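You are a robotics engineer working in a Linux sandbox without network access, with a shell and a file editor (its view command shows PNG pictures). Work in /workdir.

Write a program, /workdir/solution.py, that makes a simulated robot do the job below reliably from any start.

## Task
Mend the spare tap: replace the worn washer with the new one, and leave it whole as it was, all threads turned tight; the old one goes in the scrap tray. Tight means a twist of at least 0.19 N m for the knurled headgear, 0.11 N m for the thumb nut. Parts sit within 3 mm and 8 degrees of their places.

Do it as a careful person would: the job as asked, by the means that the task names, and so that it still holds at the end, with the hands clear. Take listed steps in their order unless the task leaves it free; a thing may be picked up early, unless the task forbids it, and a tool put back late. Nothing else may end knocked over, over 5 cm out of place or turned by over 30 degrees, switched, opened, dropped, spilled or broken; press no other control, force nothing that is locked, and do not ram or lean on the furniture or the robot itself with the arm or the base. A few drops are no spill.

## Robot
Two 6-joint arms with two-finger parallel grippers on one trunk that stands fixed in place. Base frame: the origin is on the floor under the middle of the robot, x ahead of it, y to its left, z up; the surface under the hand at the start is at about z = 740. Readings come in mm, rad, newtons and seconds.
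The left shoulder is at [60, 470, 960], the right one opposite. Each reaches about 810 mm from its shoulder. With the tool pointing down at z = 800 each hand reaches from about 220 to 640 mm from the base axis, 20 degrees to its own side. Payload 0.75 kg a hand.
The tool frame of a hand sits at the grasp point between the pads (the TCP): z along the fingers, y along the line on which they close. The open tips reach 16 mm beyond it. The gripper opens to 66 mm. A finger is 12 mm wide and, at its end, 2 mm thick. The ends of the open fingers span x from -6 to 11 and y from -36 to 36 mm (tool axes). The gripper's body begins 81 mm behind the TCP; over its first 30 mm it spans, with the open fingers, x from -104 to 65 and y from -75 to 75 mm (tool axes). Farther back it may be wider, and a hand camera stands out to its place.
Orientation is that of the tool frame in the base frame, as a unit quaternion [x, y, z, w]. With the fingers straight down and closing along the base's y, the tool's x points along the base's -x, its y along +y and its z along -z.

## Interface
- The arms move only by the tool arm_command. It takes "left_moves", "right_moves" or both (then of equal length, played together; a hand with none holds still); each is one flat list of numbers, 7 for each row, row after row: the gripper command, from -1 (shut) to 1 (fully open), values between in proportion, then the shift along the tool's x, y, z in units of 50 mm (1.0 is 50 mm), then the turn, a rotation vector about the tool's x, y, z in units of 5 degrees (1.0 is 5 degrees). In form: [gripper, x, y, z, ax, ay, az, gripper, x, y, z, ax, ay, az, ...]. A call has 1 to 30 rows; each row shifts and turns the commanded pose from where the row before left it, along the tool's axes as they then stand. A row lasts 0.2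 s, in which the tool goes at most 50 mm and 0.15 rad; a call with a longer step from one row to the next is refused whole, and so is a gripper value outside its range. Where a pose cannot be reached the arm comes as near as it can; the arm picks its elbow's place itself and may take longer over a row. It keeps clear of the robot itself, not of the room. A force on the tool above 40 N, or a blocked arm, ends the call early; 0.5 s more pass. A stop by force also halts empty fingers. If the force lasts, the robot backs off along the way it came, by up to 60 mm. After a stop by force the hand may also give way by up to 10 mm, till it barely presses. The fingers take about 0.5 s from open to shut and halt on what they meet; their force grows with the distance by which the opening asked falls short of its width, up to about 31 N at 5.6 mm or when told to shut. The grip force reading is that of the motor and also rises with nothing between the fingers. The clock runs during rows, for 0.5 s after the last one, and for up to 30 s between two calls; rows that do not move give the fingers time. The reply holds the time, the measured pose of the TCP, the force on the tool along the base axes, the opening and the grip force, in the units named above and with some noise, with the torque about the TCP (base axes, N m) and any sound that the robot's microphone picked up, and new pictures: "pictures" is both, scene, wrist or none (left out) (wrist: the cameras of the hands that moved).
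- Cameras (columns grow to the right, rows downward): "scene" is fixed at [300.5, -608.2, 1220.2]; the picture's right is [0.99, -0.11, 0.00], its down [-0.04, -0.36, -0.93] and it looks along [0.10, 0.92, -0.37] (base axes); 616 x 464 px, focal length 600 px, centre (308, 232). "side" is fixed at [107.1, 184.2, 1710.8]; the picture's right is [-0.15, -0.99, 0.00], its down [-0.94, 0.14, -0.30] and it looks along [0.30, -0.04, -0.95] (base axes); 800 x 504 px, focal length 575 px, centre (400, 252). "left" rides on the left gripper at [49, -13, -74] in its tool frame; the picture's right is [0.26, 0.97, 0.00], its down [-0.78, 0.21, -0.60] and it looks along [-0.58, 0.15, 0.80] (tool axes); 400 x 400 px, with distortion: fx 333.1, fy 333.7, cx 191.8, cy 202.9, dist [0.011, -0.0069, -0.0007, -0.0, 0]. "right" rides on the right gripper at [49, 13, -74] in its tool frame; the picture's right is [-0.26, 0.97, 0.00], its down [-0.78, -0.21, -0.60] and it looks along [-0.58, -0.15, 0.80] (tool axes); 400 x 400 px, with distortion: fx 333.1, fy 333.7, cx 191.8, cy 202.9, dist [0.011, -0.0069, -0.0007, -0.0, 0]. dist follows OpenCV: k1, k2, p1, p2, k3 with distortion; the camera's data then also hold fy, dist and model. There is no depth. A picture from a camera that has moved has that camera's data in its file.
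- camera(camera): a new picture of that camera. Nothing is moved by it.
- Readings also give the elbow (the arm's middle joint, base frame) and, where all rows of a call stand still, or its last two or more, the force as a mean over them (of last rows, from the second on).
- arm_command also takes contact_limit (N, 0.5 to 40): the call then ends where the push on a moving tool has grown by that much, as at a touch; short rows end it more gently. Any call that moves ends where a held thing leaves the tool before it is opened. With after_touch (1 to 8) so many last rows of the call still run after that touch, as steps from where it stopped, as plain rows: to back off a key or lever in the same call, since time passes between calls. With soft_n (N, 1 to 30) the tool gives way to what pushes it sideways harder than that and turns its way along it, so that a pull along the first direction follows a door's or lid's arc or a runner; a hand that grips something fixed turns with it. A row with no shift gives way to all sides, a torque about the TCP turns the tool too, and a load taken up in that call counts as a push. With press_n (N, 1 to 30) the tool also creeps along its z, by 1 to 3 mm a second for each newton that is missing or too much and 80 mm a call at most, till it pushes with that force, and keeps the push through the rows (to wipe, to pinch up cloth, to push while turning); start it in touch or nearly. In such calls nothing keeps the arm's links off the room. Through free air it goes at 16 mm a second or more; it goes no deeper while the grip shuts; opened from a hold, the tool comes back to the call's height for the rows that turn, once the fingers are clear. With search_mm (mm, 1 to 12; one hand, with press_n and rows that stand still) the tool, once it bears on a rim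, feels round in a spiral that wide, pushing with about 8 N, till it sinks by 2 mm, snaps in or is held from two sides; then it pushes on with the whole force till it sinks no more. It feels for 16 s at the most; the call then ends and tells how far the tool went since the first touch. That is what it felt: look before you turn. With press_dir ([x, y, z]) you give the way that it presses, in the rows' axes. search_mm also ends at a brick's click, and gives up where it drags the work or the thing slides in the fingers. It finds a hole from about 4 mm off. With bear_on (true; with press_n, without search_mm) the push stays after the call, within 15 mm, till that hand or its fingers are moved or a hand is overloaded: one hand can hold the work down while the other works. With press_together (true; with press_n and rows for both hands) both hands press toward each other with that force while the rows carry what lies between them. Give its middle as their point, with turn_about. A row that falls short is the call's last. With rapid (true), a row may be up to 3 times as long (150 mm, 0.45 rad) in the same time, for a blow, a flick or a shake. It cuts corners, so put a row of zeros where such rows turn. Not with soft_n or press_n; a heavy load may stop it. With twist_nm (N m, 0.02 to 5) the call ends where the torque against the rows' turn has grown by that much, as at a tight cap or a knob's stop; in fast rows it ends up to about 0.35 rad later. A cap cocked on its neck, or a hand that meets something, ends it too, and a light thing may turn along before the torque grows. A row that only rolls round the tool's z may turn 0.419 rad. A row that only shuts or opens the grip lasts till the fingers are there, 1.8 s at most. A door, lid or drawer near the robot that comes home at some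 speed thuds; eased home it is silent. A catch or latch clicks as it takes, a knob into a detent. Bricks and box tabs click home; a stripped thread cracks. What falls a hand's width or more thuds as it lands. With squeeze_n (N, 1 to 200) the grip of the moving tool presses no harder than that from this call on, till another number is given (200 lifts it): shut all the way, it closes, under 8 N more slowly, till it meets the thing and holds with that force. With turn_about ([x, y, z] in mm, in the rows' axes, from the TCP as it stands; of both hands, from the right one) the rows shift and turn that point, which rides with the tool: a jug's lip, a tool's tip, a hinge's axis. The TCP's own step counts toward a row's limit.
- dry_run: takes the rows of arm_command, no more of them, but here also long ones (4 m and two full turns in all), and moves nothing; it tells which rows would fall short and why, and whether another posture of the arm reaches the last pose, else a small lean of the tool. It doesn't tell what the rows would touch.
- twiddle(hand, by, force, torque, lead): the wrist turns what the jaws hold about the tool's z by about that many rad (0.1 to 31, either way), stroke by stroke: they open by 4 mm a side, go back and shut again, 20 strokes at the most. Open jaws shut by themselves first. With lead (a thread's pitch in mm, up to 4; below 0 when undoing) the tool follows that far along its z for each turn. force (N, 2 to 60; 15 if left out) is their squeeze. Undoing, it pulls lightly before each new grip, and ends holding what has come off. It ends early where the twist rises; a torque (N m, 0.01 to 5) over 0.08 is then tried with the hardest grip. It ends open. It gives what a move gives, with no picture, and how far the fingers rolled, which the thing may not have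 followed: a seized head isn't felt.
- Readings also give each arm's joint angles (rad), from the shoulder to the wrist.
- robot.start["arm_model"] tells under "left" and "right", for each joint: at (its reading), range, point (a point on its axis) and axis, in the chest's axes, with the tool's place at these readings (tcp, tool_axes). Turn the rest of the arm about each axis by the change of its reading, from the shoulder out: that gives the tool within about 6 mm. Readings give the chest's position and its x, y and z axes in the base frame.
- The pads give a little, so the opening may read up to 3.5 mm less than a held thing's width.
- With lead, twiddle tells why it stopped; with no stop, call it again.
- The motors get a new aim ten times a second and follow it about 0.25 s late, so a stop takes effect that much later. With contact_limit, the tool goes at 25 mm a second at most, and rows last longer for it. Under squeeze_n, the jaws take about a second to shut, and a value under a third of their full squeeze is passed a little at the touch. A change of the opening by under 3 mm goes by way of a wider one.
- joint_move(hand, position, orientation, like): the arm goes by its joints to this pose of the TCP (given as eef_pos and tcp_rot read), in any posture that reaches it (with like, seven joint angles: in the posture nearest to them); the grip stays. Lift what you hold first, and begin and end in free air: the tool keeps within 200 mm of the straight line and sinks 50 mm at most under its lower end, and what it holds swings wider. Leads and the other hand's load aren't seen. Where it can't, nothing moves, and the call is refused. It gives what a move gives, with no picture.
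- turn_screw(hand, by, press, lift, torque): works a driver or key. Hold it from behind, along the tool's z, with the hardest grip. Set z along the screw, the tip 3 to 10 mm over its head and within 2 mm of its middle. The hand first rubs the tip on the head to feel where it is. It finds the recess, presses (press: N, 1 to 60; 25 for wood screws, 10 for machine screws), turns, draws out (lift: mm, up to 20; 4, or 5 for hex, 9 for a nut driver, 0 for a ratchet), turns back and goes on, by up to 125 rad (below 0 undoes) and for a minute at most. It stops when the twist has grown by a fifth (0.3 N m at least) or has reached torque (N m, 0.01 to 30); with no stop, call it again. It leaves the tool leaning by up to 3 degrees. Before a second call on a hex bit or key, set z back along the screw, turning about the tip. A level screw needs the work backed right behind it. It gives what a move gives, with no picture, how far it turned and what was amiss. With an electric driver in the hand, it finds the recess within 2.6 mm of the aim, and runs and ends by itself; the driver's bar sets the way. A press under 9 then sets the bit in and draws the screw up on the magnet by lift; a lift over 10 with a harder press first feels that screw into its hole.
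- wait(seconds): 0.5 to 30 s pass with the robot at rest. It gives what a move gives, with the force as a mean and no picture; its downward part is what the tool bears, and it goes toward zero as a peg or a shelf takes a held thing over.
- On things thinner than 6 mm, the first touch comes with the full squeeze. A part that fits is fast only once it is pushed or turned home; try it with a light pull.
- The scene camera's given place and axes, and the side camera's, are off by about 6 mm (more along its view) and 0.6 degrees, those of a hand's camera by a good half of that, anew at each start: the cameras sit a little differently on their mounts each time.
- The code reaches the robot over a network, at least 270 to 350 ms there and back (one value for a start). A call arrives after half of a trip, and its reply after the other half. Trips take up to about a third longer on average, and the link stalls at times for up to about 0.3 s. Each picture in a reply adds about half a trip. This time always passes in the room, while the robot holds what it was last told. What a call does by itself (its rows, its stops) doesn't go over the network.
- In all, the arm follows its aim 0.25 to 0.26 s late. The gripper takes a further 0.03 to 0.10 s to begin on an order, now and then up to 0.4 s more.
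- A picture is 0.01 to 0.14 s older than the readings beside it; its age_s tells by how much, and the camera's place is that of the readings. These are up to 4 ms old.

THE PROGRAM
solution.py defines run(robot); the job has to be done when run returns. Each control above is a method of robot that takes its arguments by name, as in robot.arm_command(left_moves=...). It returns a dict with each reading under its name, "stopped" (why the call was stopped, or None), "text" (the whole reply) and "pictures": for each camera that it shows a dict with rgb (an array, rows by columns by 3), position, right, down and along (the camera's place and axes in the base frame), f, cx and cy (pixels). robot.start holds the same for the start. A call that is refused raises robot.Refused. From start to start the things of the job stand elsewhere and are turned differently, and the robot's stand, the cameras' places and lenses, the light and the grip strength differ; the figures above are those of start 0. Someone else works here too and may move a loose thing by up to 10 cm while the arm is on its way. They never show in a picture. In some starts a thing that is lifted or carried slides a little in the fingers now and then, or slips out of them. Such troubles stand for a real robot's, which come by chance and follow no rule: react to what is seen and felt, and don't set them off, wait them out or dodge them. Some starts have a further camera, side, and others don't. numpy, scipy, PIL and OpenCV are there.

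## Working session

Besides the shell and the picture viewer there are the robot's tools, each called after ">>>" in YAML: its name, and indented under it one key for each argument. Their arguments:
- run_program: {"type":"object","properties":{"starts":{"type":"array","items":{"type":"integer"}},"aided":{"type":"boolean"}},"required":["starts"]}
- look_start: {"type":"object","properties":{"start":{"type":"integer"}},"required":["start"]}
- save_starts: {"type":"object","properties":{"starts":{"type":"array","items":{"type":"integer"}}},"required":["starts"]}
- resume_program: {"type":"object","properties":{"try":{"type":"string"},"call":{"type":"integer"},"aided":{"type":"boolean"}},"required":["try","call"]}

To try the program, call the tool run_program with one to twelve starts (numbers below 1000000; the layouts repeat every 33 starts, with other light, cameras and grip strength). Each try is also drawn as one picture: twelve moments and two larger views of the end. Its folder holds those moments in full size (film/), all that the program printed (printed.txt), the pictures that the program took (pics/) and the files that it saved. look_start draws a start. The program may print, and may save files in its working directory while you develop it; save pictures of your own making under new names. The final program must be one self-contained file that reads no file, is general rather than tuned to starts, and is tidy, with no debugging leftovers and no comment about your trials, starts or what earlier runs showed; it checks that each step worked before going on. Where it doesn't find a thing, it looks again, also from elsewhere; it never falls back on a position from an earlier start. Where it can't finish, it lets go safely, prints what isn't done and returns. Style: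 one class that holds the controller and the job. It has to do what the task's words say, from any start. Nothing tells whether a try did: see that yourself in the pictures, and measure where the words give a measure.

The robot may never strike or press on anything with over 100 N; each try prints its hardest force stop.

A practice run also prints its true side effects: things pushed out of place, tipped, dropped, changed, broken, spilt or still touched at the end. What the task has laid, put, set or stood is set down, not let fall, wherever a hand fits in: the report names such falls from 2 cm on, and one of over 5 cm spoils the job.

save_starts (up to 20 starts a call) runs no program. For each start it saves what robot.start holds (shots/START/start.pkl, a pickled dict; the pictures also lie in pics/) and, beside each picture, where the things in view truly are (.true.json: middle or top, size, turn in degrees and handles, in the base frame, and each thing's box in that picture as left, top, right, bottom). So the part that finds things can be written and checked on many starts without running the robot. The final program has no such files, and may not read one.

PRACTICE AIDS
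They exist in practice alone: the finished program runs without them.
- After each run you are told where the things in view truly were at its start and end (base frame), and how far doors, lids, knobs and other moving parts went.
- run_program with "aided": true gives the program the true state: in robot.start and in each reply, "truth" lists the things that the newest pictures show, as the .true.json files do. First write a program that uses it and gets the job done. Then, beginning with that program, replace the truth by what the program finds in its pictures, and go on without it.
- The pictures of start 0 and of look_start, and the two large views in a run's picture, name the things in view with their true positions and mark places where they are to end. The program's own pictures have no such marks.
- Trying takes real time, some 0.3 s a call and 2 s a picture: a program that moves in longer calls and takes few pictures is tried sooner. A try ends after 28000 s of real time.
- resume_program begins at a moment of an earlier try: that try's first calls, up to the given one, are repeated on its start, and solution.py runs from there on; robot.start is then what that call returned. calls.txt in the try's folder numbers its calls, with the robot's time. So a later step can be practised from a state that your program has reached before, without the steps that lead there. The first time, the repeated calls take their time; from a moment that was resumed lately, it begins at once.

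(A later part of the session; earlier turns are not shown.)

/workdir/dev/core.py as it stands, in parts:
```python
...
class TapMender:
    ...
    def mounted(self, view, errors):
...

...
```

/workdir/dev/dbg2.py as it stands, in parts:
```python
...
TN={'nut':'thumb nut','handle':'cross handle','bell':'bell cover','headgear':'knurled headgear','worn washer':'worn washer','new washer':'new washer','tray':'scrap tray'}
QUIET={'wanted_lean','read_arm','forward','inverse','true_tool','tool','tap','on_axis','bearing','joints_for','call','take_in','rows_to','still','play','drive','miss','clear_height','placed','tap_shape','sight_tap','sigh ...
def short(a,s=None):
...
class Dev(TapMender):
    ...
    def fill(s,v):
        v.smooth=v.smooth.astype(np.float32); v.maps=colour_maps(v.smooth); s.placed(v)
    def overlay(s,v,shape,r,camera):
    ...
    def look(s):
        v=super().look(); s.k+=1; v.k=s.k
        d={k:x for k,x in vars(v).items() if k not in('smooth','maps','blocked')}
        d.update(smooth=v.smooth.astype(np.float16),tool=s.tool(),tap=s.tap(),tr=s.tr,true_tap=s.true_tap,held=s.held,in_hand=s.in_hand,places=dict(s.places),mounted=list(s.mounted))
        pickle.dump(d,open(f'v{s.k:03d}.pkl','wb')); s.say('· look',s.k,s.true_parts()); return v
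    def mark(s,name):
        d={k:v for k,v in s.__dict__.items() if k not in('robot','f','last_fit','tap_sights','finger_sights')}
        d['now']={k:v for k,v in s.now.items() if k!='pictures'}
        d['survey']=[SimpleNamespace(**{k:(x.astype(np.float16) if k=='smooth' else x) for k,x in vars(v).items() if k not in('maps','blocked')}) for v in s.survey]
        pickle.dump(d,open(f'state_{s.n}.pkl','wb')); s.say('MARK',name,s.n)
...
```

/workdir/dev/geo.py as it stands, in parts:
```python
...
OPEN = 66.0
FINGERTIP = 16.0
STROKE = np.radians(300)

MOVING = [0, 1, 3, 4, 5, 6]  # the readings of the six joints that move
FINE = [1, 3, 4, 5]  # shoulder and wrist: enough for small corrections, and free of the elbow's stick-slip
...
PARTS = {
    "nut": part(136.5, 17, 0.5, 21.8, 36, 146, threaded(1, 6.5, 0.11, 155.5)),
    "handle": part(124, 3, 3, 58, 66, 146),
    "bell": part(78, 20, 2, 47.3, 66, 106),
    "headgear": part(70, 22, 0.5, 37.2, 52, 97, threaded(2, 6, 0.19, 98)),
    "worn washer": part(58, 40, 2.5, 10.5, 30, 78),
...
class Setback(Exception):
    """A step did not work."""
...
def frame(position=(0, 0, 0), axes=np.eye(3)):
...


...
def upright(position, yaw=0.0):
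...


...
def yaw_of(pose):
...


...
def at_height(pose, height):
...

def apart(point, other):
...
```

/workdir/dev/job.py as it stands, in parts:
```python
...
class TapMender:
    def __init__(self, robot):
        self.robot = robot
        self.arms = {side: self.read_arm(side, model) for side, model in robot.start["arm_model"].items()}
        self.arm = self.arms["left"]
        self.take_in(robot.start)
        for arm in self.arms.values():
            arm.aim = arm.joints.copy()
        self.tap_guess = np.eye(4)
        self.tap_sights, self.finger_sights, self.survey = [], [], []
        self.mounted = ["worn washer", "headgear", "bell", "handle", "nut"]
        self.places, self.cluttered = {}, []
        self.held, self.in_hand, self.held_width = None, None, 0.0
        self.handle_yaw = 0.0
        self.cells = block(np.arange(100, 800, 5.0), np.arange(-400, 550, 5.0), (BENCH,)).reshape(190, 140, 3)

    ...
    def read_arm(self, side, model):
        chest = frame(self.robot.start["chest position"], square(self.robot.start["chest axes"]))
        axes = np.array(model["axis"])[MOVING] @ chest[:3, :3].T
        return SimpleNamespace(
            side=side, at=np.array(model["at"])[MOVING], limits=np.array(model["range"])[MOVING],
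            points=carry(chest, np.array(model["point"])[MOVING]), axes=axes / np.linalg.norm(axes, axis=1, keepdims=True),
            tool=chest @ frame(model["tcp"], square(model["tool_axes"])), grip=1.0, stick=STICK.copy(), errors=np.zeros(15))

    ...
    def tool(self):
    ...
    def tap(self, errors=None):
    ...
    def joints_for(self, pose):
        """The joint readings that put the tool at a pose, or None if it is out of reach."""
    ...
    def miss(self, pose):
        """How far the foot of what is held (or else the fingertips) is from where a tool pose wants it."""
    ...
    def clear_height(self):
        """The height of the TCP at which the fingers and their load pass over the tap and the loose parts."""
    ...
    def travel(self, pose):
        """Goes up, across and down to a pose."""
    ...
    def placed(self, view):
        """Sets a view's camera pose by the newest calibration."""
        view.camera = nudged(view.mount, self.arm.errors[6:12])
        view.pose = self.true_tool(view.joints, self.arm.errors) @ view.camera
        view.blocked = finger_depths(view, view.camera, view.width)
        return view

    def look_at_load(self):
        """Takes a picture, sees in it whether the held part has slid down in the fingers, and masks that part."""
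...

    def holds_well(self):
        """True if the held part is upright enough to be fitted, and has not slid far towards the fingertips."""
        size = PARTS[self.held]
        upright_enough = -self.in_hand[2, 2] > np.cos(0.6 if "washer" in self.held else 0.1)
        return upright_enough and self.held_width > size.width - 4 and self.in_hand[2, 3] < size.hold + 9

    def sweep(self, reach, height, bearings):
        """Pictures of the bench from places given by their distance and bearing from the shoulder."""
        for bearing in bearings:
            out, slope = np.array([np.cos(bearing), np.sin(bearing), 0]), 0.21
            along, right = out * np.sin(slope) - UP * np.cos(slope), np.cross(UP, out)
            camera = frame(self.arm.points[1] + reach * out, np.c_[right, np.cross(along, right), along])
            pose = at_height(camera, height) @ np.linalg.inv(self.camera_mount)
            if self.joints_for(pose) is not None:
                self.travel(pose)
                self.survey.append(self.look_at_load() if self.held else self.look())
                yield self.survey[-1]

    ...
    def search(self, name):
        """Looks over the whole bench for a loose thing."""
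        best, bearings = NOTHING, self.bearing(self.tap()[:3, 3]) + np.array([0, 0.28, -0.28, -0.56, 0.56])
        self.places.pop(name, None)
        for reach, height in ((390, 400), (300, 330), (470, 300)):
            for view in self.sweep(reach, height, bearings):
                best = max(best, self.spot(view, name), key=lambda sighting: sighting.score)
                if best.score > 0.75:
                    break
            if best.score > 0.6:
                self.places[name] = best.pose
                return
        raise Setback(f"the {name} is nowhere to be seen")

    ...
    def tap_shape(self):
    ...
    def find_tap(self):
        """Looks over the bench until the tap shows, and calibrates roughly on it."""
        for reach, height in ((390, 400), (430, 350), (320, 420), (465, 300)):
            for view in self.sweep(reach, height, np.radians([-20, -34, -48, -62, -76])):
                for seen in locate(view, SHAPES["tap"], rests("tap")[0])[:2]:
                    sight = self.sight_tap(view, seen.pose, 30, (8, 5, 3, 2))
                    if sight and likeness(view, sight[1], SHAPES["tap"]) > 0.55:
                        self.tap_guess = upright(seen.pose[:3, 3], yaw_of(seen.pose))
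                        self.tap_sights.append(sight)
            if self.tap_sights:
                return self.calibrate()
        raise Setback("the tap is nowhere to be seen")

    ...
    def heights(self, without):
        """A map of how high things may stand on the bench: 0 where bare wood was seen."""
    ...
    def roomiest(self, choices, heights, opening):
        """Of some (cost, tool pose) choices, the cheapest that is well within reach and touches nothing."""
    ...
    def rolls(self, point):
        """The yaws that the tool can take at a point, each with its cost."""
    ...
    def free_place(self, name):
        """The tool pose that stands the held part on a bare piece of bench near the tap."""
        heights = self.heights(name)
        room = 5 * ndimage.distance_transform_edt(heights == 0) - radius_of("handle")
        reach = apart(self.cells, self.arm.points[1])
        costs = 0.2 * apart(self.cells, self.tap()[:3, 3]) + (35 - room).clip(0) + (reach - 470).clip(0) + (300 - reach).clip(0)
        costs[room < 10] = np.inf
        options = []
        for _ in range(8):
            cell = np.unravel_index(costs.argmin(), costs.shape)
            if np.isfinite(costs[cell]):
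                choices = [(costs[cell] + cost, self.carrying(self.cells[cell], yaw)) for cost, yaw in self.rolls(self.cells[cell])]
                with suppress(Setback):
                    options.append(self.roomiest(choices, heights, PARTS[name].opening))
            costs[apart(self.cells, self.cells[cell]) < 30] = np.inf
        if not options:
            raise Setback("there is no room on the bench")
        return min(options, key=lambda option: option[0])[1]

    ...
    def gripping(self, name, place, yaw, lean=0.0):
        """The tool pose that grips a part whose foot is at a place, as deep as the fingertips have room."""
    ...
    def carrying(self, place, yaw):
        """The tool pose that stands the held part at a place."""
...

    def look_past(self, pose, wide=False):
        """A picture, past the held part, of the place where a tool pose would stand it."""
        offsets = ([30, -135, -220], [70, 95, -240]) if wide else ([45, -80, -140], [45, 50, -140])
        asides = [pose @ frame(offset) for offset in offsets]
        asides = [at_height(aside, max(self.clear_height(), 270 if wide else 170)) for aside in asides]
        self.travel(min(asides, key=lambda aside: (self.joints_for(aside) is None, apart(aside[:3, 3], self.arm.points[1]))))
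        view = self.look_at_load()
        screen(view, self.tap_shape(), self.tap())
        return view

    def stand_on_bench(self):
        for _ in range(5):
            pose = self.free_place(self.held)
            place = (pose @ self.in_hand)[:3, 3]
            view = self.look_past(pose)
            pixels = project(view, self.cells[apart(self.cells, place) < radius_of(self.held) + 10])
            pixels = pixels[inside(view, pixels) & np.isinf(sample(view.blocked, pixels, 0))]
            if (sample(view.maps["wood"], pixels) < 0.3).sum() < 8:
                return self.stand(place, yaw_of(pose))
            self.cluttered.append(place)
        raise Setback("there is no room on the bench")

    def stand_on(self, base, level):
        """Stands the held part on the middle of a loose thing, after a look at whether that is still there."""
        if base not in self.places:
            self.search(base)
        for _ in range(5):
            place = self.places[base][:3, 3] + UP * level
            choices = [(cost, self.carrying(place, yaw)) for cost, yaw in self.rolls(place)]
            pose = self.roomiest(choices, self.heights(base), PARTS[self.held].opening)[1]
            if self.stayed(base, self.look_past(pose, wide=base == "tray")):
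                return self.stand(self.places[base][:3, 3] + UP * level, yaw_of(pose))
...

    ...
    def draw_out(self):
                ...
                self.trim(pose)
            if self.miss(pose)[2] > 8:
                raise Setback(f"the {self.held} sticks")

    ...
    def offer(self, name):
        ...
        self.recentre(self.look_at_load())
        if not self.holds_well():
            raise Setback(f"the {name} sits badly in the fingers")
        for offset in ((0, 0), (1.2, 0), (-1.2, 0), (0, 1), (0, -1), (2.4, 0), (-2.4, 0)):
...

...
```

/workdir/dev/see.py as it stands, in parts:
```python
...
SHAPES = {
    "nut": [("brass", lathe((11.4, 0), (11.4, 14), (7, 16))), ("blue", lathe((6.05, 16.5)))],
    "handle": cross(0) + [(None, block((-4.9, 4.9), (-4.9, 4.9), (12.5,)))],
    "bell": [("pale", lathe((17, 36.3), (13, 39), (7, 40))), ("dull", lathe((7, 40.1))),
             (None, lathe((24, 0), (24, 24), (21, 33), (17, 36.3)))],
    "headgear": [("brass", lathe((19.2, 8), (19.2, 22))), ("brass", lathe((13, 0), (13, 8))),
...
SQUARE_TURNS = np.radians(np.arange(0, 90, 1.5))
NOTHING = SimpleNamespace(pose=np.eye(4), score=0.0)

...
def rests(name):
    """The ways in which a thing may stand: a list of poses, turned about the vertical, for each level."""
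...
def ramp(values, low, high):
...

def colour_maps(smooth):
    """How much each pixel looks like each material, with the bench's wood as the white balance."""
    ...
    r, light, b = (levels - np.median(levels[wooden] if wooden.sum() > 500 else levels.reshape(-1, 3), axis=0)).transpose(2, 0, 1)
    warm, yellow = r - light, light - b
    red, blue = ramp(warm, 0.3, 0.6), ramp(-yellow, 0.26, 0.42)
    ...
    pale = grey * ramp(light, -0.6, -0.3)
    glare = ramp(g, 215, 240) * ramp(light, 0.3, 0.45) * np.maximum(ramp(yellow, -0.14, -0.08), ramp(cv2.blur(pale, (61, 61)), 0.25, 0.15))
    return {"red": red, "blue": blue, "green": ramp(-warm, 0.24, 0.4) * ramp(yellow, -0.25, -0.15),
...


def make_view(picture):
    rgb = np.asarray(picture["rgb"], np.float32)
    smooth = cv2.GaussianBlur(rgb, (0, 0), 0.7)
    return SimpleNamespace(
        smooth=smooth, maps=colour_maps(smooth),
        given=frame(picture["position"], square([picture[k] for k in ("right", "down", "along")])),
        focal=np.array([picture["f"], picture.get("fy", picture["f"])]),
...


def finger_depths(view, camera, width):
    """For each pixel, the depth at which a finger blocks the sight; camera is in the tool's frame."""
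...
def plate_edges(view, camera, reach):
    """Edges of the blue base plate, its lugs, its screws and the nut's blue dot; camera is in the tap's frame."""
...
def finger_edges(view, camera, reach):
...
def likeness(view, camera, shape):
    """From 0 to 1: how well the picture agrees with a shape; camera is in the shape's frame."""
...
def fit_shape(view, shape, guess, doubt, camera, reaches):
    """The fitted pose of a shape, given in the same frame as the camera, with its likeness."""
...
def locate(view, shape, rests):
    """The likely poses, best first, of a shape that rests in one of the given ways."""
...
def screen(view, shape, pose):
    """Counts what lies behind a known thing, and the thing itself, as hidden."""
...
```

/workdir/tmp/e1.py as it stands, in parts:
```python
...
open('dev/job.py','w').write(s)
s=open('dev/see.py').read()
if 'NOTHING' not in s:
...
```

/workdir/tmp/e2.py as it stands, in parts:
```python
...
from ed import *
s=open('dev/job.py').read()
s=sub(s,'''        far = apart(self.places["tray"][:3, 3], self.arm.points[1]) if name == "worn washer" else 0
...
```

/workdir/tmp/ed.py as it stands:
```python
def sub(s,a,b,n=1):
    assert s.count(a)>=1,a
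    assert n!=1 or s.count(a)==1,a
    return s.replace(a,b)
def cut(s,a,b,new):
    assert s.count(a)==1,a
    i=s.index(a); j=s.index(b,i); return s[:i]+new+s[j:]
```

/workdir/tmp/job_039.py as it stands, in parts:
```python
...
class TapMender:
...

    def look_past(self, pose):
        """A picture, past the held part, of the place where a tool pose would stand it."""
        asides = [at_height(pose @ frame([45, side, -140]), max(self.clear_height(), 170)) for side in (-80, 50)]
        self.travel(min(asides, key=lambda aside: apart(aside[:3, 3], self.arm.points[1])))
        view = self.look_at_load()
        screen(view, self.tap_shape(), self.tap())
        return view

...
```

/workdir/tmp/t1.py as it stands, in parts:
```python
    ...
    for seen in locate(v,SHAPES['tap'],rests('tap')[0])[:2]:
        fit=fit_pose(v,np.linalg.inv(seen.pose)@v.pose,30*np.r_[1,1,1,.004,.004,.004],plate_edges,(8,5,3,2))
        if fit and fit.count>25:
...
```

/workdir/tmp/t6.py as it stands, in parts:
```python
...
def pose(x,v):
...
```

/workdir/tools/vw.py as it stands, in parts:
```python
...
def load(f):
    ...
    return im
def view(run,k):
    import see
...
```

View /workdir/tmp/a.png

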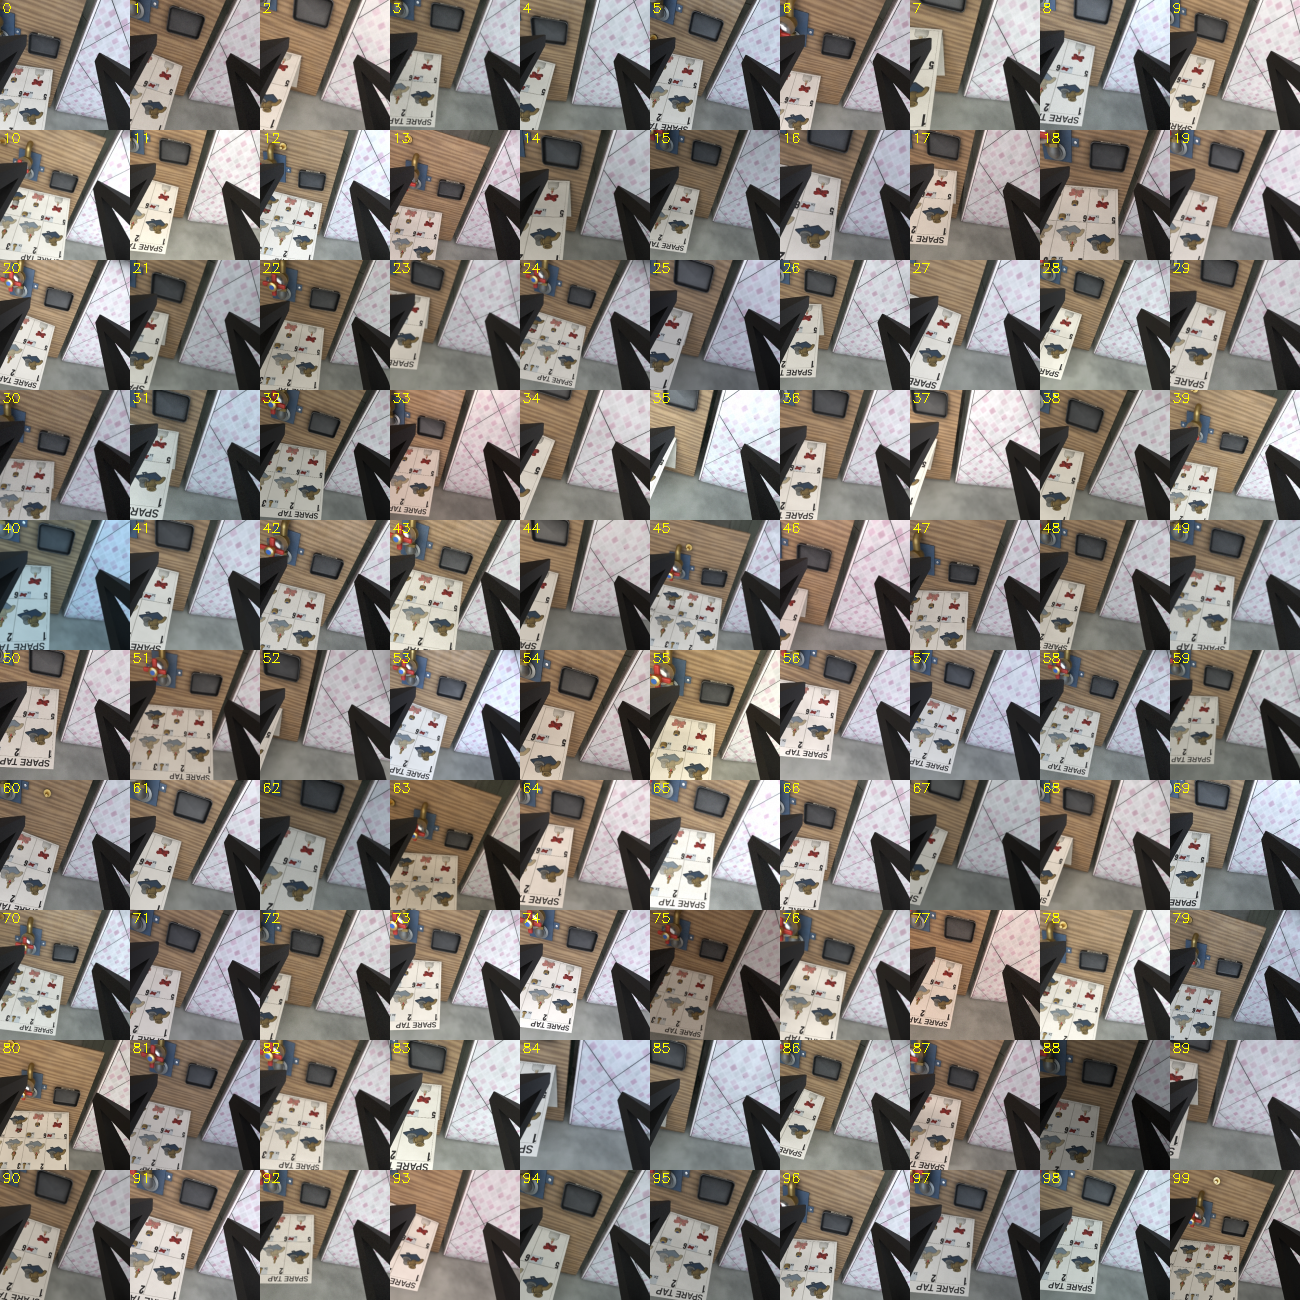

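```bash
cd /workdir && grep -E "MARK|free_place <|< best_grasp" runs/040_start31/log.txt | sed -E 's/ +/ /g' | cut -c1-120 | head -24; cat > tmp/ld.py <<'E'
import sys,pickle; sys.path[:0]=['/workdir/dev','/workdir/tools']
from vw import *
from job import *
import dbg2
def load_state(f):
    m=TapMender.__new__(TapMender); m.__dict__.update(pickle.load(open(f,'rb')))
    for v in m.survey: dbg2.Dev.fill(m,v)
    return m
E
cat > tmp/t3.py <<'E'
from ld import *
import glob,re
n=[l.split()[-1] for l in open('/workdir/runs/040_start31/log.txt') if "MARK put_on ('bell'" in l][0]
m=load_state(f'/workdir/runs/040_start31/state_{n}.pkl')
H=m.heights('bell'); place=m.places['bell'][:3,3]
print({k:v[:2,3].round() for k,v in m.places.items()})
for lean in (0,10):
  o=[]
  for c,yaw in m.rolls(place):
    try: o.append(f"{np.degrees(yaw):.0f}:{m.roomiest([(c,m.gripping('bell',place,yaw,np.radians(lean)))],H,66)[0]:.0f}")
    except Setback: o.append('x')
  print(lean,' '.join(o))
im=cv2.applyColorMap((H*1.5).clip(0,255).astype(np.uint8),cv2.COLORMAP_JET); cv2.imwrite('/workdir/tmp/a.png',cv2.resize(im,None,fx=4,fy=4,interpolation=0)); print(m.cells[0,0],m.cells[0,-1],m.cells[-1,0])
E
cd tmp && python t3.py
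```

```text
[32 77s] MARK take_off ('nut',) 32
[79 193s] < free_place <[-28.63 191.62 16.11] y7 l[-0.05 0.35]> 
[93 226s] MARK take_off ('handle',) 93
[118 283s] MARK take_off ('bell',) 118
[131 312s] < free_place <[-52.64 102.29 20.34] y22 l[-0.04 -0.08]> 
[144 342s] MARK take_off ('headgear',) 144
[178 422s] < free_place <[-65.35 -93.78 22.71] y-172 l[-1.04 -0.38]> 
[189 444s] MARK take_off ('worn washer',) 189
[218 504s] MARK put_on ('new washer',) 218
[219 506s] < best_grasp <[ 83.17 -146.37 40.25] y-56 l[ 10.86 -16.31]> 
[253 570s] MARK put_on ('headgear',) 253
[254 572s] < best_grasp <[-65.28 -93.01 22. ] y-172 l[0. 0.]> 
[332 748s] MARK put_on ('bell',) 332
[333 750s] < best_grasp <[-53.58 101.86 20.2 ] y-157 l[-9.19 -3.82]> 
[346 774s] < free_place <[-54.86 101.62 18.97] y-158 l[-8.77 -4.05]> 
[358 800s] < best_grasp <[-54.65 102.55 20.2 ] y-157 l[-9.19 -3.81]> 
[379 840s] MARK put_on ('bell',) 379
[379 840s] < free_place <[-53.97 101.86 21.35] y-158 l[-9.17 -3.86]> 
[390 866s] < best_grasp <[-53.55 101.35 20.2 ] y-157 l[-9.19 -3.82]> 
[405 890s] < free_place <[-54.14 102.51 19.85] y-158 l[-9.71 -4.09]> 
[417 916s] < best_grasp <[-54.68 100.52 20.2 ] y-158 l[-9.2 -3.78]> 
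[438 955s] MARK put_on ('bell',) 438
[438 955s] < free_place <[-54.62 102.49 18.84] y-158 l[-9.65 -4.41]> 
[450 983s] < best_grasp <[-54.54 100.91 20.2 ] y-158 l[-9.2 -3.8]> 
{'tray': array([382., 258.]), 'nut': array([296., 282.]), 'handle': array([297., 282.]), 'bell': array([272., 195.]), 'worn washer': array([382., 256.])}
0 -202:62 -187:48 -172:48 -157:59 -142:101 -127:121 -112:147 -97:165 -82:159 -67:141 -52:138 -37:140 -22:138 -7:59 8:54 23:54 38:67 53:113 68:141 83:126 98:154
10 -202:149 -187:33 -172:23 -157:5 -142:24 -127:71 -112:100 -97:119 -82:159 -67:164 -52:170 -37:158 -22:134 -7:125 8:125 23:123 38:151 53:170 68:168 83:172 98:127
[ 100. -400.  740.] [ 795. -400.  740.] [100. 545. 740.]
```

View /workdir/tmp/a.png

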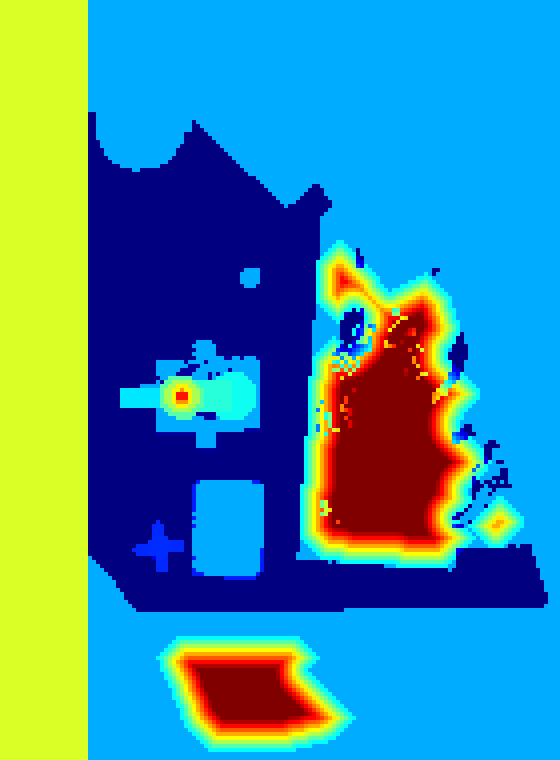

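```bash
cd /workdir && python - <<'E'
import json,re,numpy as np
T=json.load(open('shots/40/pics/000_scene.true.json')); T=T if isinstance(T,list) else T.get('things',T)
print([t for t in T if 'leaflet' in t['name']][:1])
L=[l for l in open('runs/040_start40/log.txt') if '· move' in l][:24]
for l in L: print(re.sub(' +',' ',l.strip())[:150])
X=[]
for s in range(33):
    for cam in('scene','left','side'):
        try: T=json.load(open(f'shots/{s}/pics/000_{cam}.true.json'))
        except: continue
        T=T if isinstance(T,list) else T.get('things',T)
        t=[t for t in T if t['name']=='tap leaflet']
        if t: X.append(np.r_[s,t[0]['centre'][:2],t[0].get('yaw',0)].round().astype(int).tolist()); break
print(X)
E
```

```text
[{'name': 'tap leaflet', 'centre': [622.0, 75.0, 873.0], 'size': [420.0, 193.0, 265.0], 'yaw': -82.0, 'tilt': 0, 'foot_top_z': [740.0, 1005.0], 'box': [387, 136, 616, 402]}]
[2 8s] · move [3.39 0.01 0.2 ] [-1.61 0.68 -0.19] <[ 246.4 -400.2 1099.8] y17 l[0.68 1.61]> j5 0.03 F[ 0.9 0.4 -0.3] Mz -0.04 w 66.1
[4 14s] · move [ 0.85 2.15 -1.02] [ 0.7 -0.37 -0.03] <[ 439.5 329.9 1051.9] y-34 l[-22.73 7.52]> j5 -0.26 F[-9.1 2.5 -4. ] Mz 0.03 w 66.1
[6 17s] · move [ 1.39 1.51 -1.37] [0.5 0.4 0.49] <[ 394.1 242.6 1052.3] y-48 l[-19.28 13.06]> j5 -0.27 F[-8.6 6.3 -3.4] Mz 0.0 w 66.1
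[8 21s] · move [-0.79 1.49 2.88] [-0.1 0.05 0.1 ] <[ 331.7 168.1 1048. ] y-62 l[-15.86 17.85]> j5 -0.26 F[ 5.4 -6.5 1.6] Mz 0.05 w 66.1
[10 25s] · move [ 1.69 -0.34 2.16] [-0.38 0.02 0.03] <[ 248.5 113.3 1048.7] y-76 l[-11.15 21.41]> j5 -0.26 F[-4.2 7.1 -4. ] Mz 0.12 w 66.1
[12 29s] · move [-0.58 1.88 4.26] [-0.33 0.21 0.18] <[ 158.7 75.7 1046.6] y-90 l[-5.49 23.45]> j5 -0.26 F[ 1.3 -7.7 3.2] Mz 0.03 w 66.1
[14 34s] · move [-1.97 -3.2 -1.12] [ 0.79 -0.29 -0.27] <[ 479.9 321.6 1002. ] y-33 l[-22.7 7.35]> j5 -0.27 F[-5.4 2.3 -2. ] Mz -0.09 w 66.1
[16 38s] · move [1.76 0.3 0.38] [ 0.17 -0.23 0.31] <[ 427. 221.4 1000.5] y-48 l[-19.89 13.3 ]> j5 -0.27 F[-5.5 4.5 -2. ] Mz -0.1 w 66.1
[18 42s] · move [ 0.66 0.16 -2.11] [-0.16 0.24 -0.03] <[ 357. 139.7 1003. ] y-62 l[-15.73 17.86]> j5 -0.26 F[-8.2 9. -2.5] Mz -0.03 w 66.1
[20 46s] · move [ 0.69 -0.38 3.94] [-0.52 -0.15 0.01] <[268.3 78. 996.9] y-76 l[-11.31 21.53]> j5 -0.26 F[-4.2 6.2 -2.6] Mz 0.06 w 66.1
[22 50s] · move [-0.74 -0.02 1.07] [-0.28 0.49 -0.01] <[168.5 38.8 999.8] y-90 l[-5.31 23.39]> j5 -0.26 F[-0.8 2.9 -0.4] Mz 0.0 w 66.1
[24 56s] · move [ 1.99 -1.36 -2.98] [ 0.97 0.16 -0.09] <[ 372.5 357.4 1073.9] y-34 l[-22.26 7.25]> j5 -0.27 F[-6.1 2.5 -3.1] Mz 0.0 w 66.1
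[26 58s] · move [-0.12 -0.37 0.18] [ 0.06 -0.16 -0.29] <[ 337.7 283.6 1070.7] y-47 l[-19.97 13.2 ]> j5 -0.26 F[-2.6 3. -3. ] Mz -0.07 w 66.1
[28 63s] · move [-0.55 0.71 0.79] [-0.13 0.23 0.07] <[ 284.6 220.9 1070.1] y-62 l[-15.71 17.87]> j5 -0.26 F[-0.4 0.2 -1.4] Mz 0.05 w 66.1
[30 66s] · move [ 0.12 -0.01 1.67] [-0.2 0.03 0.1 ] <[ 217.2 174.8 1069.2] y-76 l[-11.11 21.26]> j5 -0.26 F[-1.3 1.6 0. ] Mz 0.08 w 66.1
[32 70s] · move [-1.29 0.14 0.08] [-0.11 0.19 -0.17] <[ 142.5 145.4 1070.8] y-89 l[-5.64 23.22]> j5 -0.26 F[ 1. -0.8 0.1] Mz -0.07 w 66.1
[34 78s] · move [-0.22 -0.84 -0.81] [ 0.62 -0.11 0.37] <[511. 307.2 951.7] y-34 l[-22.45 7.75]> j5 -0.27 F[-11.1 4.5 -1.1] Mz -0.05 w 66.1
[36 81s] · move [-1.22 2.55 2.48] [ 0.27 -0.27 0.29] <[459. 199.6 948.4] y-48 l[-19.94 13.2 ]> j5 -0.27 F[ 1.9 -2. 1.3] Mz -0.07 w 66.1
[38 85s] · move [-1.22 2.4 -1.6 ] [ 0.08 0.25 -0.22] <[382.3 111.5 952.5] y-61 l[-15.78 17.6 ]> j5 -0.26 F[ 1. -2.3 2.8] Mz 0.08 w 66.1
[40 89s] · move [ 1.69 -2.39 8.49] [-1.16 -0.58 0.04] <[283.8 49. 942.3] y-75 l[-11.68 22.12]> j5 -0.26 F[-5.1 6.7 -3.2] Mz 0.11 w 66.1
[42 93s] · move [ 0.21 -1.76 5.73] [-0.77 -0. -0.01] <[176.1 6.5 945.1] y-89 l[-5.76 23.83]> j5 -0.26 F[-1.6 5.1 -1.7] Mz 0.08 w 66.1
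[44 96s] · move [-0.61 -0.21 1.99] [-0.1 0.09 -0.06] <[176.7 6.7 943.1] y-89 l[-5.7 23.92]> j5 -0.26 F[-0.64 0.79 0.8 ] Mz 0.03 w 66.1
[45 98s] · move [1.03 1.63 2.6 ] [-0.91 -0.14 -0.06] <[ 248.9 -401.7 1097.4] y17 l[-0.14 0.91]> j5 0.03 F[ 1.7 -1.4 -0.3] Mz 0.05 w 66.1
[47 103s] · move [ 2.06 -2.54 -1.48] [ 0.39 -0.24 -0.41] <[ 438.3 334.2 1052.4] y-33 l[-22.7 7.64]> j5 -0.26 F[-9.9 4.3 -2.6] Mz -0.01 w 66.1
[[1, 633, 81, -101], [2, 671, 48, -89], [4, 645, 119, -99], [5, 658, 104, -84], [7, 622, 75, -82], [8, 612, 85, -95], [10, 629, 121, -88], [11, 629, 86, -97], [12, 691, 118, -97], [14, 716, 110, -80], [16, 619, 124, -90], [17, 601, 130, -83], [18, 619, 122, -87], [19, 665, 59, -92], [20, 603, 65, -99], [21, 662, 83, -86], [24, 631, 124, -93], [25, 623, 76, -92], [26, 625, 199, -77], [27, 636, 104, -102], [28, 628, 54, -93], [29, 614, 103, -95], [31, 590, 105, -85], [32, 632, 125, -83]]
```

```bash
cd /workdir && python - <<'E'
import pickle,glob
last=None
for f in sorted(glob.glob('runs/040_start40/v*.pkl')):
    d=pickle.load(open(f,'rb')); t=[t for t in d['tr'] if t['name']=='tap leaflet']
    if t and (t[0]['centre'],t[0]['yaw'])!=last: last=(t[0]['centre'],t[0]['yaw']); print(d['k'],last,d['tool'][:3,3].round())
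E
python - <<'E'
import sys; sys.path.insert(0,'/workdir/tools')
from vw import *
import glob
out=[]
for d in sorted(glob.glob('/workdir/runs/0[34][09]_*')):
    run=d.split('/')[-1]
    try: raws=[pickle.load(open(f'{d}/v{k:03d}.pkl','rb'))['smooth'].astype(np.float32) for k in range(2,7)]
    except Exception: continue
    P=np.vstack([r.reshape(-1,3) for r in raws]); L=np.log(P+6); w=L[:,0]-L[:,2]
    m=np.median(P[w>np.percentile(w,[20,90]).mean()],axis=0); out.append(m); print(run[4:],m.round(),round((w>np.percentile(w,[20,90]).mean()).mean(),2),end=' | ')
print('\n',np.median(out,axis=0))
E
```

```text
1 ([622.0, 75.0, 873.0], -82.0) [ 339.  244. 1075.]
38 ([623.0, 76.0, 873.0], -82.0) [512. 306. 952.]
59 ([624.0, 76.0, 873.0], -82.0) [513. 305. 950.]
start0 [143. 122.  99.] 0.39 | start1 [141. 112.  86.] 0.46 | start10 [155. 131. 103.] 0.41 | start11 [149. 120.  89.] 0.46 | start12 [161. 139. 112.] 0.37 | start2 [148. 118.  89.] 0.48 | start4 [136. 117.  93.] 0.45 | start5 [133. 116.  97.] 0.48 | start6 [153. 123.  97.] 0.44 | start7 [140. 116.  89.] 0.47 | start8 [143. 124. 103.] 0.46 | start9 [165. 134. 102.] 0.46 | start10 [155. 131. 103.] 0.41 | start2 [148. 118.  89.] 0.48 | start27 [136. 114.  92.] 0.48 | start28 [143. 120.  93.] 0.47 | start29 [143. 118.  92.] 0.44 | start3 [136. 115.  90.] 0.48 | start30 [135. 114.  93.] 0.41 | start31 [114. 101.  83.] 0.44 | start32 [122. 102.  79.] 0.46 | start4 [136. 117.  93.] 0.45 | start8 [143. 124. 103.] 0.46 | start9 [165. 134. 102.] 0.47 | start10 [155. 131. 103.] 0.41 | start27 [136. 114.  92.] 0.48 | start28 [142. 119.  93.] 0.47 | start31 [114. 101.  83.] 0.44 | start33 [145. 110.  85.] 0.43 | start34 [164. 134. 102.] 0.46 | start35 [156. 136. 110.] 0.49 | start36 [152. 124.  97.] 0.49 | start37 [166. 133. 102.]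 0.44 | start38 [134. 110.  83.] 0.47 | start39 [171. 146. 114.] 0.44 | start40 [109. 109.  96.] 0.45 | 
 [143.38 118.81  93.06]
```

```bash
cd /workdir && cp dev/job.py tmp/job_040.py && cp dev/see.py tmp/see_040.py && cat > tmp/e3.py <<'E'
import sys; sys.path.insert(0,'tmp')
from ed import *
s=open('dev/see.py').read()
s=sub(s,"NOTHING = ","WOOD = np.array([143, 119, 93], np.float32)  # pictures are balanced so that the bench has this colour\nNOTHING = ")
s=cut(s,"def colour_maps(smooth):","    warm, yellow",'''def wood_colour(views):
    """The bench's colour: that of the warm part of pictures whose rest is mostly grey."""
    pixels = np.vstack([view.raw.reshape(-1, 3) for view in views])
    warmth = np.log((pixels[:, 0] + 6) / (pixels[:, 2] + 6))
    return np.median(pixels[warmth > np.percentile(warmth, [20, 90]).mean()], axis=0)


def balanced(raw, wood):
    """A picture freed of the camera's brightness and colour cast."""
    ratios = np.log((raw + 6) / (wood + 6))
    wooden = (np.ptp(ratios, axis=-1) < 0.15) & (abs(ratios[..., 1]) < 0.6)
    return raw * (WOOD / (np.median(raw[wooden], axis=0) if wooden.sum() > 500 else wood))


def colour_maps(view):
    """How much each pixel looks like each material."""
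    r, light, b = np.log((view.smooth + 6) / (WOOD + 6)).transpose(2, 0, 1)
''')
s=sub(s,"    glare = ramp(g, 215, 240) * ramp(light, 0.3, 0.45) * np.maximum(",
"    glare = ramp(np.maximum(view.raw, view.smooth)[..., 1], 215, 240) * ramp(light, 0.3, 0.45)\n    glare *= np.maximum(")
s=sub(s,'''    rgb = np.asarray(picture["rgb"], np.float32)
    smooth = cv2.GaussianBlur(rgb, (0, 0), 0.7)
    return SimpleNamespace(
        smooth=smooth, maps=colour_maps(smooth),
''','''    return SimpleNamespace(
        raw=cv2.GaussianBlur(np.asarray(picture["rgb"], np.float32), (0, 0), 0.7),
''')
open('dev/see.py','w').write(s)

s=open('dev/job.py').read()
s=sub(s,"        self.tap_guess = np.eye(4)\n","        self.tap_guess, self.camera_mount, self.wood = np.eye(4), np.eye(4), WOOD\n")
s=sub(s,'''        """Sets a view's camera pose by the newest calibration."""
''','''        """Sets a view's colours and camera pose by the newest calibration."""
        view.smooth = balanced(view.raw, self.wood)
        view.maps = colour_maps(view)
''')
s=sub(s,'''        for reach, height in ((390, 400), (430, 350), (320, 420), (465, 300)):
            for view in self.sweep(reach, height, np.radians([-20, -34, -48, -62, -76])):
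''','''        for reach, height in SWEEPS:
            views = list(self.sweep(reach, height, np.radians([-20, -34, -48, -62, -76])))
            self.wood = wood_colour(self.survey)
            for view in map(self.placed, views):
''')
s=sub(s,"for reach, height in ((390, 400), (300, 330), (470, 300)):","for reach, height in SWEEPS:")
s=sub(s,'''        for _ in range(8):
            cell = np.unravel_index(costs.argmin(), costs.shape)
            if np.isfinite(costs[cell]):
                choices = [(costs[cell] + cost, self.carrying(self.cells[cell], yaw)) for cost, yaw in self.rolls(self.cells[cell])]
                with suppress(Setback):
                    options.append(self.roomiest(choices, heights, PARTS[name].opening))
            costs[apart(self.cells, self.cells[cell]) < 30] = np.inf
''','''        while len(options) < 20 and np.isfinite(costs.min()):
            cell = np.unravel_index(costs.argmin(), costs.shape)
            place, rolls = self.cells[cell], self.rolls(self.cells[cell])
            with suppress(Setback):
                later = self.roomiest([(cost, self.gripping(name, place, yaw)) for cost, yaw in rolls], heights, OPEN)[0]
                choices = [(costs[cell] + later + cost, self.carrying(place, yaw)) for cost, yaw in rolls]
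                options.append(self.roomiest(choices, heights, PARTS[name].opening))
            costs[apart(self.cells, place) < 25] = np.inf
''')
s=sub(s,"costs[room < 10] = np.inf","costs[(room < 10) | (reach > 620)] = np.inf")
s=sub(s,'"""The tool pose that stands the held part on a bare piece of bench near the tap."""','"""The tool pose that stands the held part on a bare piece of bench near the tap, with room to grip it again."""')
s=cut(s,"    def holds_well(self):","    def sweep",'''    def grip_is_deep(self):
        size = PARTS[self.held]
        return self.held_width > size.width - 4 and self.in_hand[2, 3] < size.hold + 9

''')
s=sub(s,'''        if not self.holds_well():
            raise Setback(f"the {name} sits badly in the fingers")''','''        if not self.grip_is_deep():
            raise Setback(f"the {name} has slid too far in the fingers")''')
s=sub(s,'''        if not self.holds_well():
''','''        if not self.grip_is_deep() or -self.in_hand[2, 2] < np.cos(0.6 if "washer" in name else 0.1):
''')
s=sub(s,"if self.miss(pose)[2] > 8:","if self.miss(pose)[2] > 12:")
open('dev/job.py','w').write(s)
s=open('dev/geo.py').read()
s=sub(s,"STROKE = np.radians(300)\n","STROKE = np.radians(300)\nSWEEPS = ((390, 400), (300, 340), (430, 355))  # the camera's distance from the shoulder and its height, when searching\n")
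open('dev/geo.py','w').write(s)

s=open('dev/dbg2.py').read()
s=sub(s,"v.smooth=v.smooth.astype(np.float32); v.maps=colour_maps(v.smooth); s.placed(v)","v.raw=(v.raw if hasattr(v,'raw') else v.smooth).astype(np.float32); s.wood=getattr(s,'wood',WOOD); s.placed(v)")
s=sub(s,"if k not in('smooth','maps','blocked')}\n        d.update(smooth=v.smooth.astype(np.float16),","if k not in('smooth','maps','blocked')}\n        d.update(raw=v.raw.astype(np.float16),wood=s.wood,")
s=sub(s,"(x.astype(np.float16) if k=='smooth' else x) for k,x in vars(v).items() if k not in('maps','blocked')","(x.astype(np.float16) if k=='raw' else x) for k,x in vars(v).items() if k not in('smooth','maps','blocked')")
s=sub(s,"'holds_well'","'grip_is_deep'")
open('dev/dbg2.py','w').write(s)
s=open('tools/vw.py').read()
s=s[:s.index("def view(run,k):")]+'''import functools
def _raw(run,k):
    v=SimpleNamespace(**pickle.load(open(f'/workdir/runs/{run}/v{k:03d}.pkl','rb'))); v.raw=(v.raw if hasattr(v,'raw') else v.smooth).astype(np.float32); return v
@functools.lru_cache(None)
def _wood(run):
    import see
    try: return see.wood_colour([_raw(run,k) for k in range(2,7)])
    except FileNotFoundError: return None
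def view(run,k,see=None):
    if see is None: import see
    v=_raw(run,k); v.rgb=v.raw
    if hasattr(see,'balanced'):
        w=_wood(run); v.smooth=see.balanced(v.raw,v.wood if w is None else w); v.maps=see.colour_maps(v)
    else: v.smooth=v.raw; v.maps=see.colour_maps(v.raw)
    v.blocked=see.finger_depths(v,v.camera,v.width); v.name=f'{run}/{k}'; return v
'''
open('tools/vw.py','w').write(s)
E
python tmp/e3.py && python tmp/t1.py runs/040_start40 runs/040_start31 runs/039_start31 runs/040_start39 && cat > tmp/t4.py <<'E'
# old against new colour handling: likeness at the true places, edge counts
import sys; sys.path[:0]=['/workdir/tools','/workdir/tmp']
from vw import *
import see, see_040 as old, glob, os
from geo import *
TN={'nut':'thumb nut','handle':'cross handle','bell':'bell cover','headgear':'knurled headgear','worn washer':'worn washer','new washer':'new washer','tray':'scrap tray'}
R={}
for d in sys.argv[1:]:
    run=d.split('/')[-1]
    for f in sorted(glob.glob(d+'/v*.pkl'))[6:70]:
        k=int(f[-7:-4]); V=[(m,view(run,k,m)) for m in (old,see)]; v=V[0][1]
        if 7<=k<=16:
            R.setdefault('plate',[]).append([len(m.plate_edges(x,np.linalg.inv(v.tap)@v.pose,5)) for m,x in V])
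            R.setdefault('finger',[]).append([len(m.finger_edges(x,v.camera,8)) for m,x in V]); continue
        if v.held: R.setdefault('held '+v.held,[]).append([m.likeness(x,np.linalg.inv(v.in_hand)@v.camera,m.SHAPES[v.held]) for m,x in V])
        for n,p in v.places.items():
            sc=[m.likeness(x,np.linalg.inv(p)@v.pose,m.SHAPES[n]) for m,x in V]
            if max(sc)>0.6 and n!=v.held: R.setdefault(n,[]).append(sc)
for k,a in R.items():
    a=np.array(a,float); d=a[:,1]-a[:,0]; print(f'{k:18s}',len(a),a.mean(0),'diff pct',np.percentile(d,[0,5,50,95,100]))
E
python tmp/t4.py runs/040_start{10,28,31,33,35,39} runs/039_start{9,32}
```

```text
040_start40 4:0.66 n143 s1.00 l0.77 | 5:0.52 n145 s1.00 l0.80
040_start31 3:0.00 n38 s0.83 l0.00 | 4:0.60 n113 s0.85 l0.33 | 5:0.76 n88 s1.00 l0.82
039_start31 3:0.00 n37 s0.88 l0.00 | 4:0.59 n111 s0.85 l0.32
040_start39 3:0.69 n124 s1.00 l0.77 | 4:0.66 n136 s1.00 l0.81
plate              80 [117.3  117.26] diff pct [-2. -1.  0.  1.  3.]
finger             80 [52.25 52.46] diff pct [-11.  -5.   0.   6.  16.]
new washer         31 [0.86 0.87] diff pct [-0.   -0.    0.    0.02  0.03]
held nut           26 [0.84 0.84] diff pct [-0.01 -0.01 -0.    0.01  0.03]
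tray               59 [0.74 0.75] diff pct [-0.01 -0.    0.    0.01  0.1 ]
held handle        25 [0.92 0.92] diff pct [-0. -0. -0.  0.  0.]
nut                21 [0.81 0.82] diff pct [-0.01 -0.    0.    0.04  0.04]
held bell          50 [0.65 0.65] diff pct [-0.   -0.    0.    0.01  0.01]
held headgear      31 [0.78 0.78] diff pct [-0.02 -0.01  0.    0.01  0.02]
held worn washer   8 [0.9 0.9] diff pct [-0. -0.  0.  0.  0.]
worn washer        84 [0.83 0.83] diff pct [-0. -0. -0.  0.  0.]
held new washer    22 [0.78 0.78] diff pct [-0.04 -0.03 -0.    0.    0.02]
headgear           23 [0.83 0.84] diff pct [-0.01 -0.    0.    0.02  0.08]
handle             42 [0.8 0.8] diff pct [-0.01 -0.01 -0.    0.    0.  ]
bell               31 [0.83 0.83] diff pct [-0.   -0.   -0.    0.01  0.01]
```

```bash
cd /workdir && cat > tmp/t5.py <<'E'
import sys; sys.path[:0]=['/workdir/tools','/workdir/tmp']
from vw import *
from see import *
import glob
for d in sys.argv[1:]:
    run=d.split('/')[-1]; out=[]; n=0
    for f in sorted(glob.glob(d+'/v*.pkl'))[20:45]:
        k=int(f[-7:-4]); D=pickle.load(open(f,'rb'))
        if D['held']!='worn washer' or D['tool'][2,3]>960 or n>2: continue
        n+=1; v=view(run,k); screen(v,SHAPES['worn washer'],v.tool@v.in_hand); screen(v,SHAPES['body'],v.tap)
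        if n==1: P=v.places['tray']
        pr=fit_shape(v,SHAPES['tray'],P,np.r_[5,5,1e-3,1e-5,1e-5,.1],v.pose,(10,6,3,2))
        L=locate(v,SHAPES['tray'],rests('tray')[0])
        side=(np.linalg.inv(v.tool)@P)[1,3]
        out.append(f"side{side:.0f} prior {pr.score:.2f}/{apart(pr.pose[:3,3],P[:3,3]):.0f} "+' '.join(f"{s.score:.2f}/{apart(s.pose[:3,3],P[:3,3]):.0f}" for s in L[:1]))
    print(run,' | '.join(out))
E
python tmp/t5.py runs/039* runs/038*; sed -i 's/plate_edges,(8,5,3,2))/plate_edges,(14,8,5,3,2))/' tmp/t1.py; python tmp/t1.py runs/040*
```

```text
039_start10 side80 prior 0.96/1 0.72/19 | side-66 prior 0.73/4 0.00/55 | side81 prior 0.95/1 0.71/25
039_start2 side-46 prior 0.98/0 0.98/0
039_start27 side78 prior 0.86/1 0.86/1
039_start28 side-48 prior 0.92/1 0.64/21 | side-38 prior 0.90/2 0.91/1 | side-49 prior 0.92/1 0.00/17
039_start29 side-45 prior 0.92/1 0.92/1
039_start3 side-45 prior 0.90/3 0.90/3
039_start30 side-48 prior 0.90/1 0.82/5
039_start31 side77 prior 0.96/2 0.73/25 | side-55 prior 0.93/2 0.93/2 | side76 prior 0.96/2 0.74/25
039_start32 side-47 prior 0.93/1 0.93/1
039_start4 side-46 prior 0.95/2 0.96/2
039_start8 side-43 prior 0.92/2 0.92/2
039_start9 side-46 prior 0.96/1 0.80/8
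038_start13 side-46 prior 0.95/1 0.95/1
038_start19 side-47 prior 0.96/2 0.96/2
038_start20 side-49 prior 0.96/1 0.96/1
038_start21 side-46 prior 0.97/1 0.97/1
038_start22 side-46 prior 0.96/2 0.96/2
038_start23 side-45 prior 0.93/2 0.95/1
038_start24 side-48 prior 0.92/2 0.78/9
038_start25 side-45 prior 0.94/1 0.92/1
038_start26 side-44 prior 0.96/0 0.96/0
038_start27 side-122 prior 0.00/0  | side-121 prior 0.00/9 0.00/52 | side-122 prior 0.00/8 0.00/45
040_start10 3:0.69 n129 s0.99 l0.75 | 4:0.62 n118 s0.97 l0.79
040_start27 4:0.65 n141 s1.00 l0.80 | 5:0.66 n142 s1.00 l0.81 | 6:0.47 n60 s1.00 l0.48
040_start28 3:0.00 n96 s1.00 l0.00 | 4:0.82 n141 s1.00 l0.80 | 5:0.82 n126 s1.00 l0.81 | 6:0.00 n28 s1.00 l0.00
040_start31 3:0.00 n53 s0.98 l0.00 | 4:0.60 n141 s0.99 l0.80 | 5:0.76 n88 s1.00 l0.82
040_start33 2:0.00 n73 s0.95 l0.00 | 3:0.71 n118 s0.98 l0.78 | 4:0.66 n123 s1.00 l0.84
040_start34 4:0.67 n144 s1.00 l0.78 | 5:0.63 n143 s1.00 l0.78
040_start35 3:0.00 n29 s0.74 l0.00 | 4:0.32 n132 s1.00 l0.74
040_start36 3:0.00 n96 s1.00 l0.00 | 4:0.76 n137 s1.00 l0.81 | 5:0.68 n138 s1.00 l0.81 | 6:0.49 n61 s1.00 l0.51
040_start37 3:0.72 n134 s0.99 l0.74 | 4:0.68 n165 s1.00 l0.77 | 5:0.57 n98 s1.00 l0.64 | 6:0.00 n59 s1.00 l0.00
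040_start38 4:0.80 n137 s1.00 l0.81 | 5:0.79 n126 s1.00 l0.82
040_start39 3:0.69 n124 s1.00 l0.77 | 4:0.66 n136 s1.00 l0.81
040_start40 4:0.66 n143 s1.00 l0.77 | 5:0.52 n122 s0.93 l0.37
```

```bash
cd /workdir && cat > tmp/e4.py <<'E'
import sys; sys.path.insert(0,'tmp')
from ed import *
s=open('dev/job.py').read()
s=cut(s,"    def look_past(self","        view = self.look_at_load()\n        screen(view, self.tap_shape()",'''    def look_past(self, pose):
        """A picture, past the held part and on its way, of the place where a tool pose would stand it."""
        asides = [at_height(pose @ frame([45, side, -140]), max(self.clear_height(), 170)) for side in (-80, 50)]
        here = self.tool()[:3, 3]
        self.travel(min(asides, key=lambda aside: (self.joints_for(aside) is None, apart(aside[:3, 3], here))))
''')
s=sub(s,'self.look_past(pose, wide=base == "tray")','self.look_past(pose)')
s=sub(s,"seen.pose, 30, (8, 5, 3, 2))","seen.pose, 30, (14, 8, 5, 3, 2))")
open('dev/job.py','w').write(s)
E
python tmp/e4.py && cat > tmp/t3.py <<'E'
from ld import *
import glob,re,time
for run in ('040_start31','040_start33','040_start27','040_start37'):
  for name in ('nut','bell','headgear'):
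    n=[l.split()[-1] for l in open(f'/workdir/runs/{run}/log.txt') if f"MARK take_off ('{name}'" in l][0]
    m=load_state(f'/workdir/runs/{run}/state_{n}.pkl'); m.mounted.remove(name); m.held=name
    m.in_hand=np.linalg.inv(m.gripping(name,np.r_[0,0,740.],0))@upright([0,0,740.])
    t=time.time(); p=m.free_place(name); print(run,name,p[:3,3].round(),np.degrees(yaw_of(p)).round(),'reach',apart(p[:3,3],m.arm.points[1]).round(),f'{time.time()-t:.1f}s')
E
cd tmp && python t3.py
```

```text
040_start31 nut [295. 295. 757.] 8.0 reach 293.0 0.5s
040_start31 bell [311. -37. 760.] -64.0 reach 565.0 6.1s
040_start31 headgear [310.  -5. 762.] -92.0 reach 537.0 5.2s
040_start33 nut [375. 200. 757.] 4.0 reach 415.0 0.2s
040_start33 bell [382. 294. 760.] -29.0 reach 367.0 0.8s
040_start33 headgear [315. 230. 762.] -13.0 reach 351.0 4.8s
040_start27 nut [300. 235. 757.] -14.0 reach 336.0 0.2s
040_start27 bell [456. 214. 760.] -48.0 reach 472.0 0.1s
040_start27 headgear [425. 300. 762.] -25.0 reach 403.0 0.2s
040_start37 nut [330. 260. 757.] 22.0 reach 342.0 0.2s
040_start37 bell [337. 349. 760.] -24.0 reach 302.0 0.2s
040_start37 headgear [310.  95. 762.] -71.0 reach 451.0 0.1s
```

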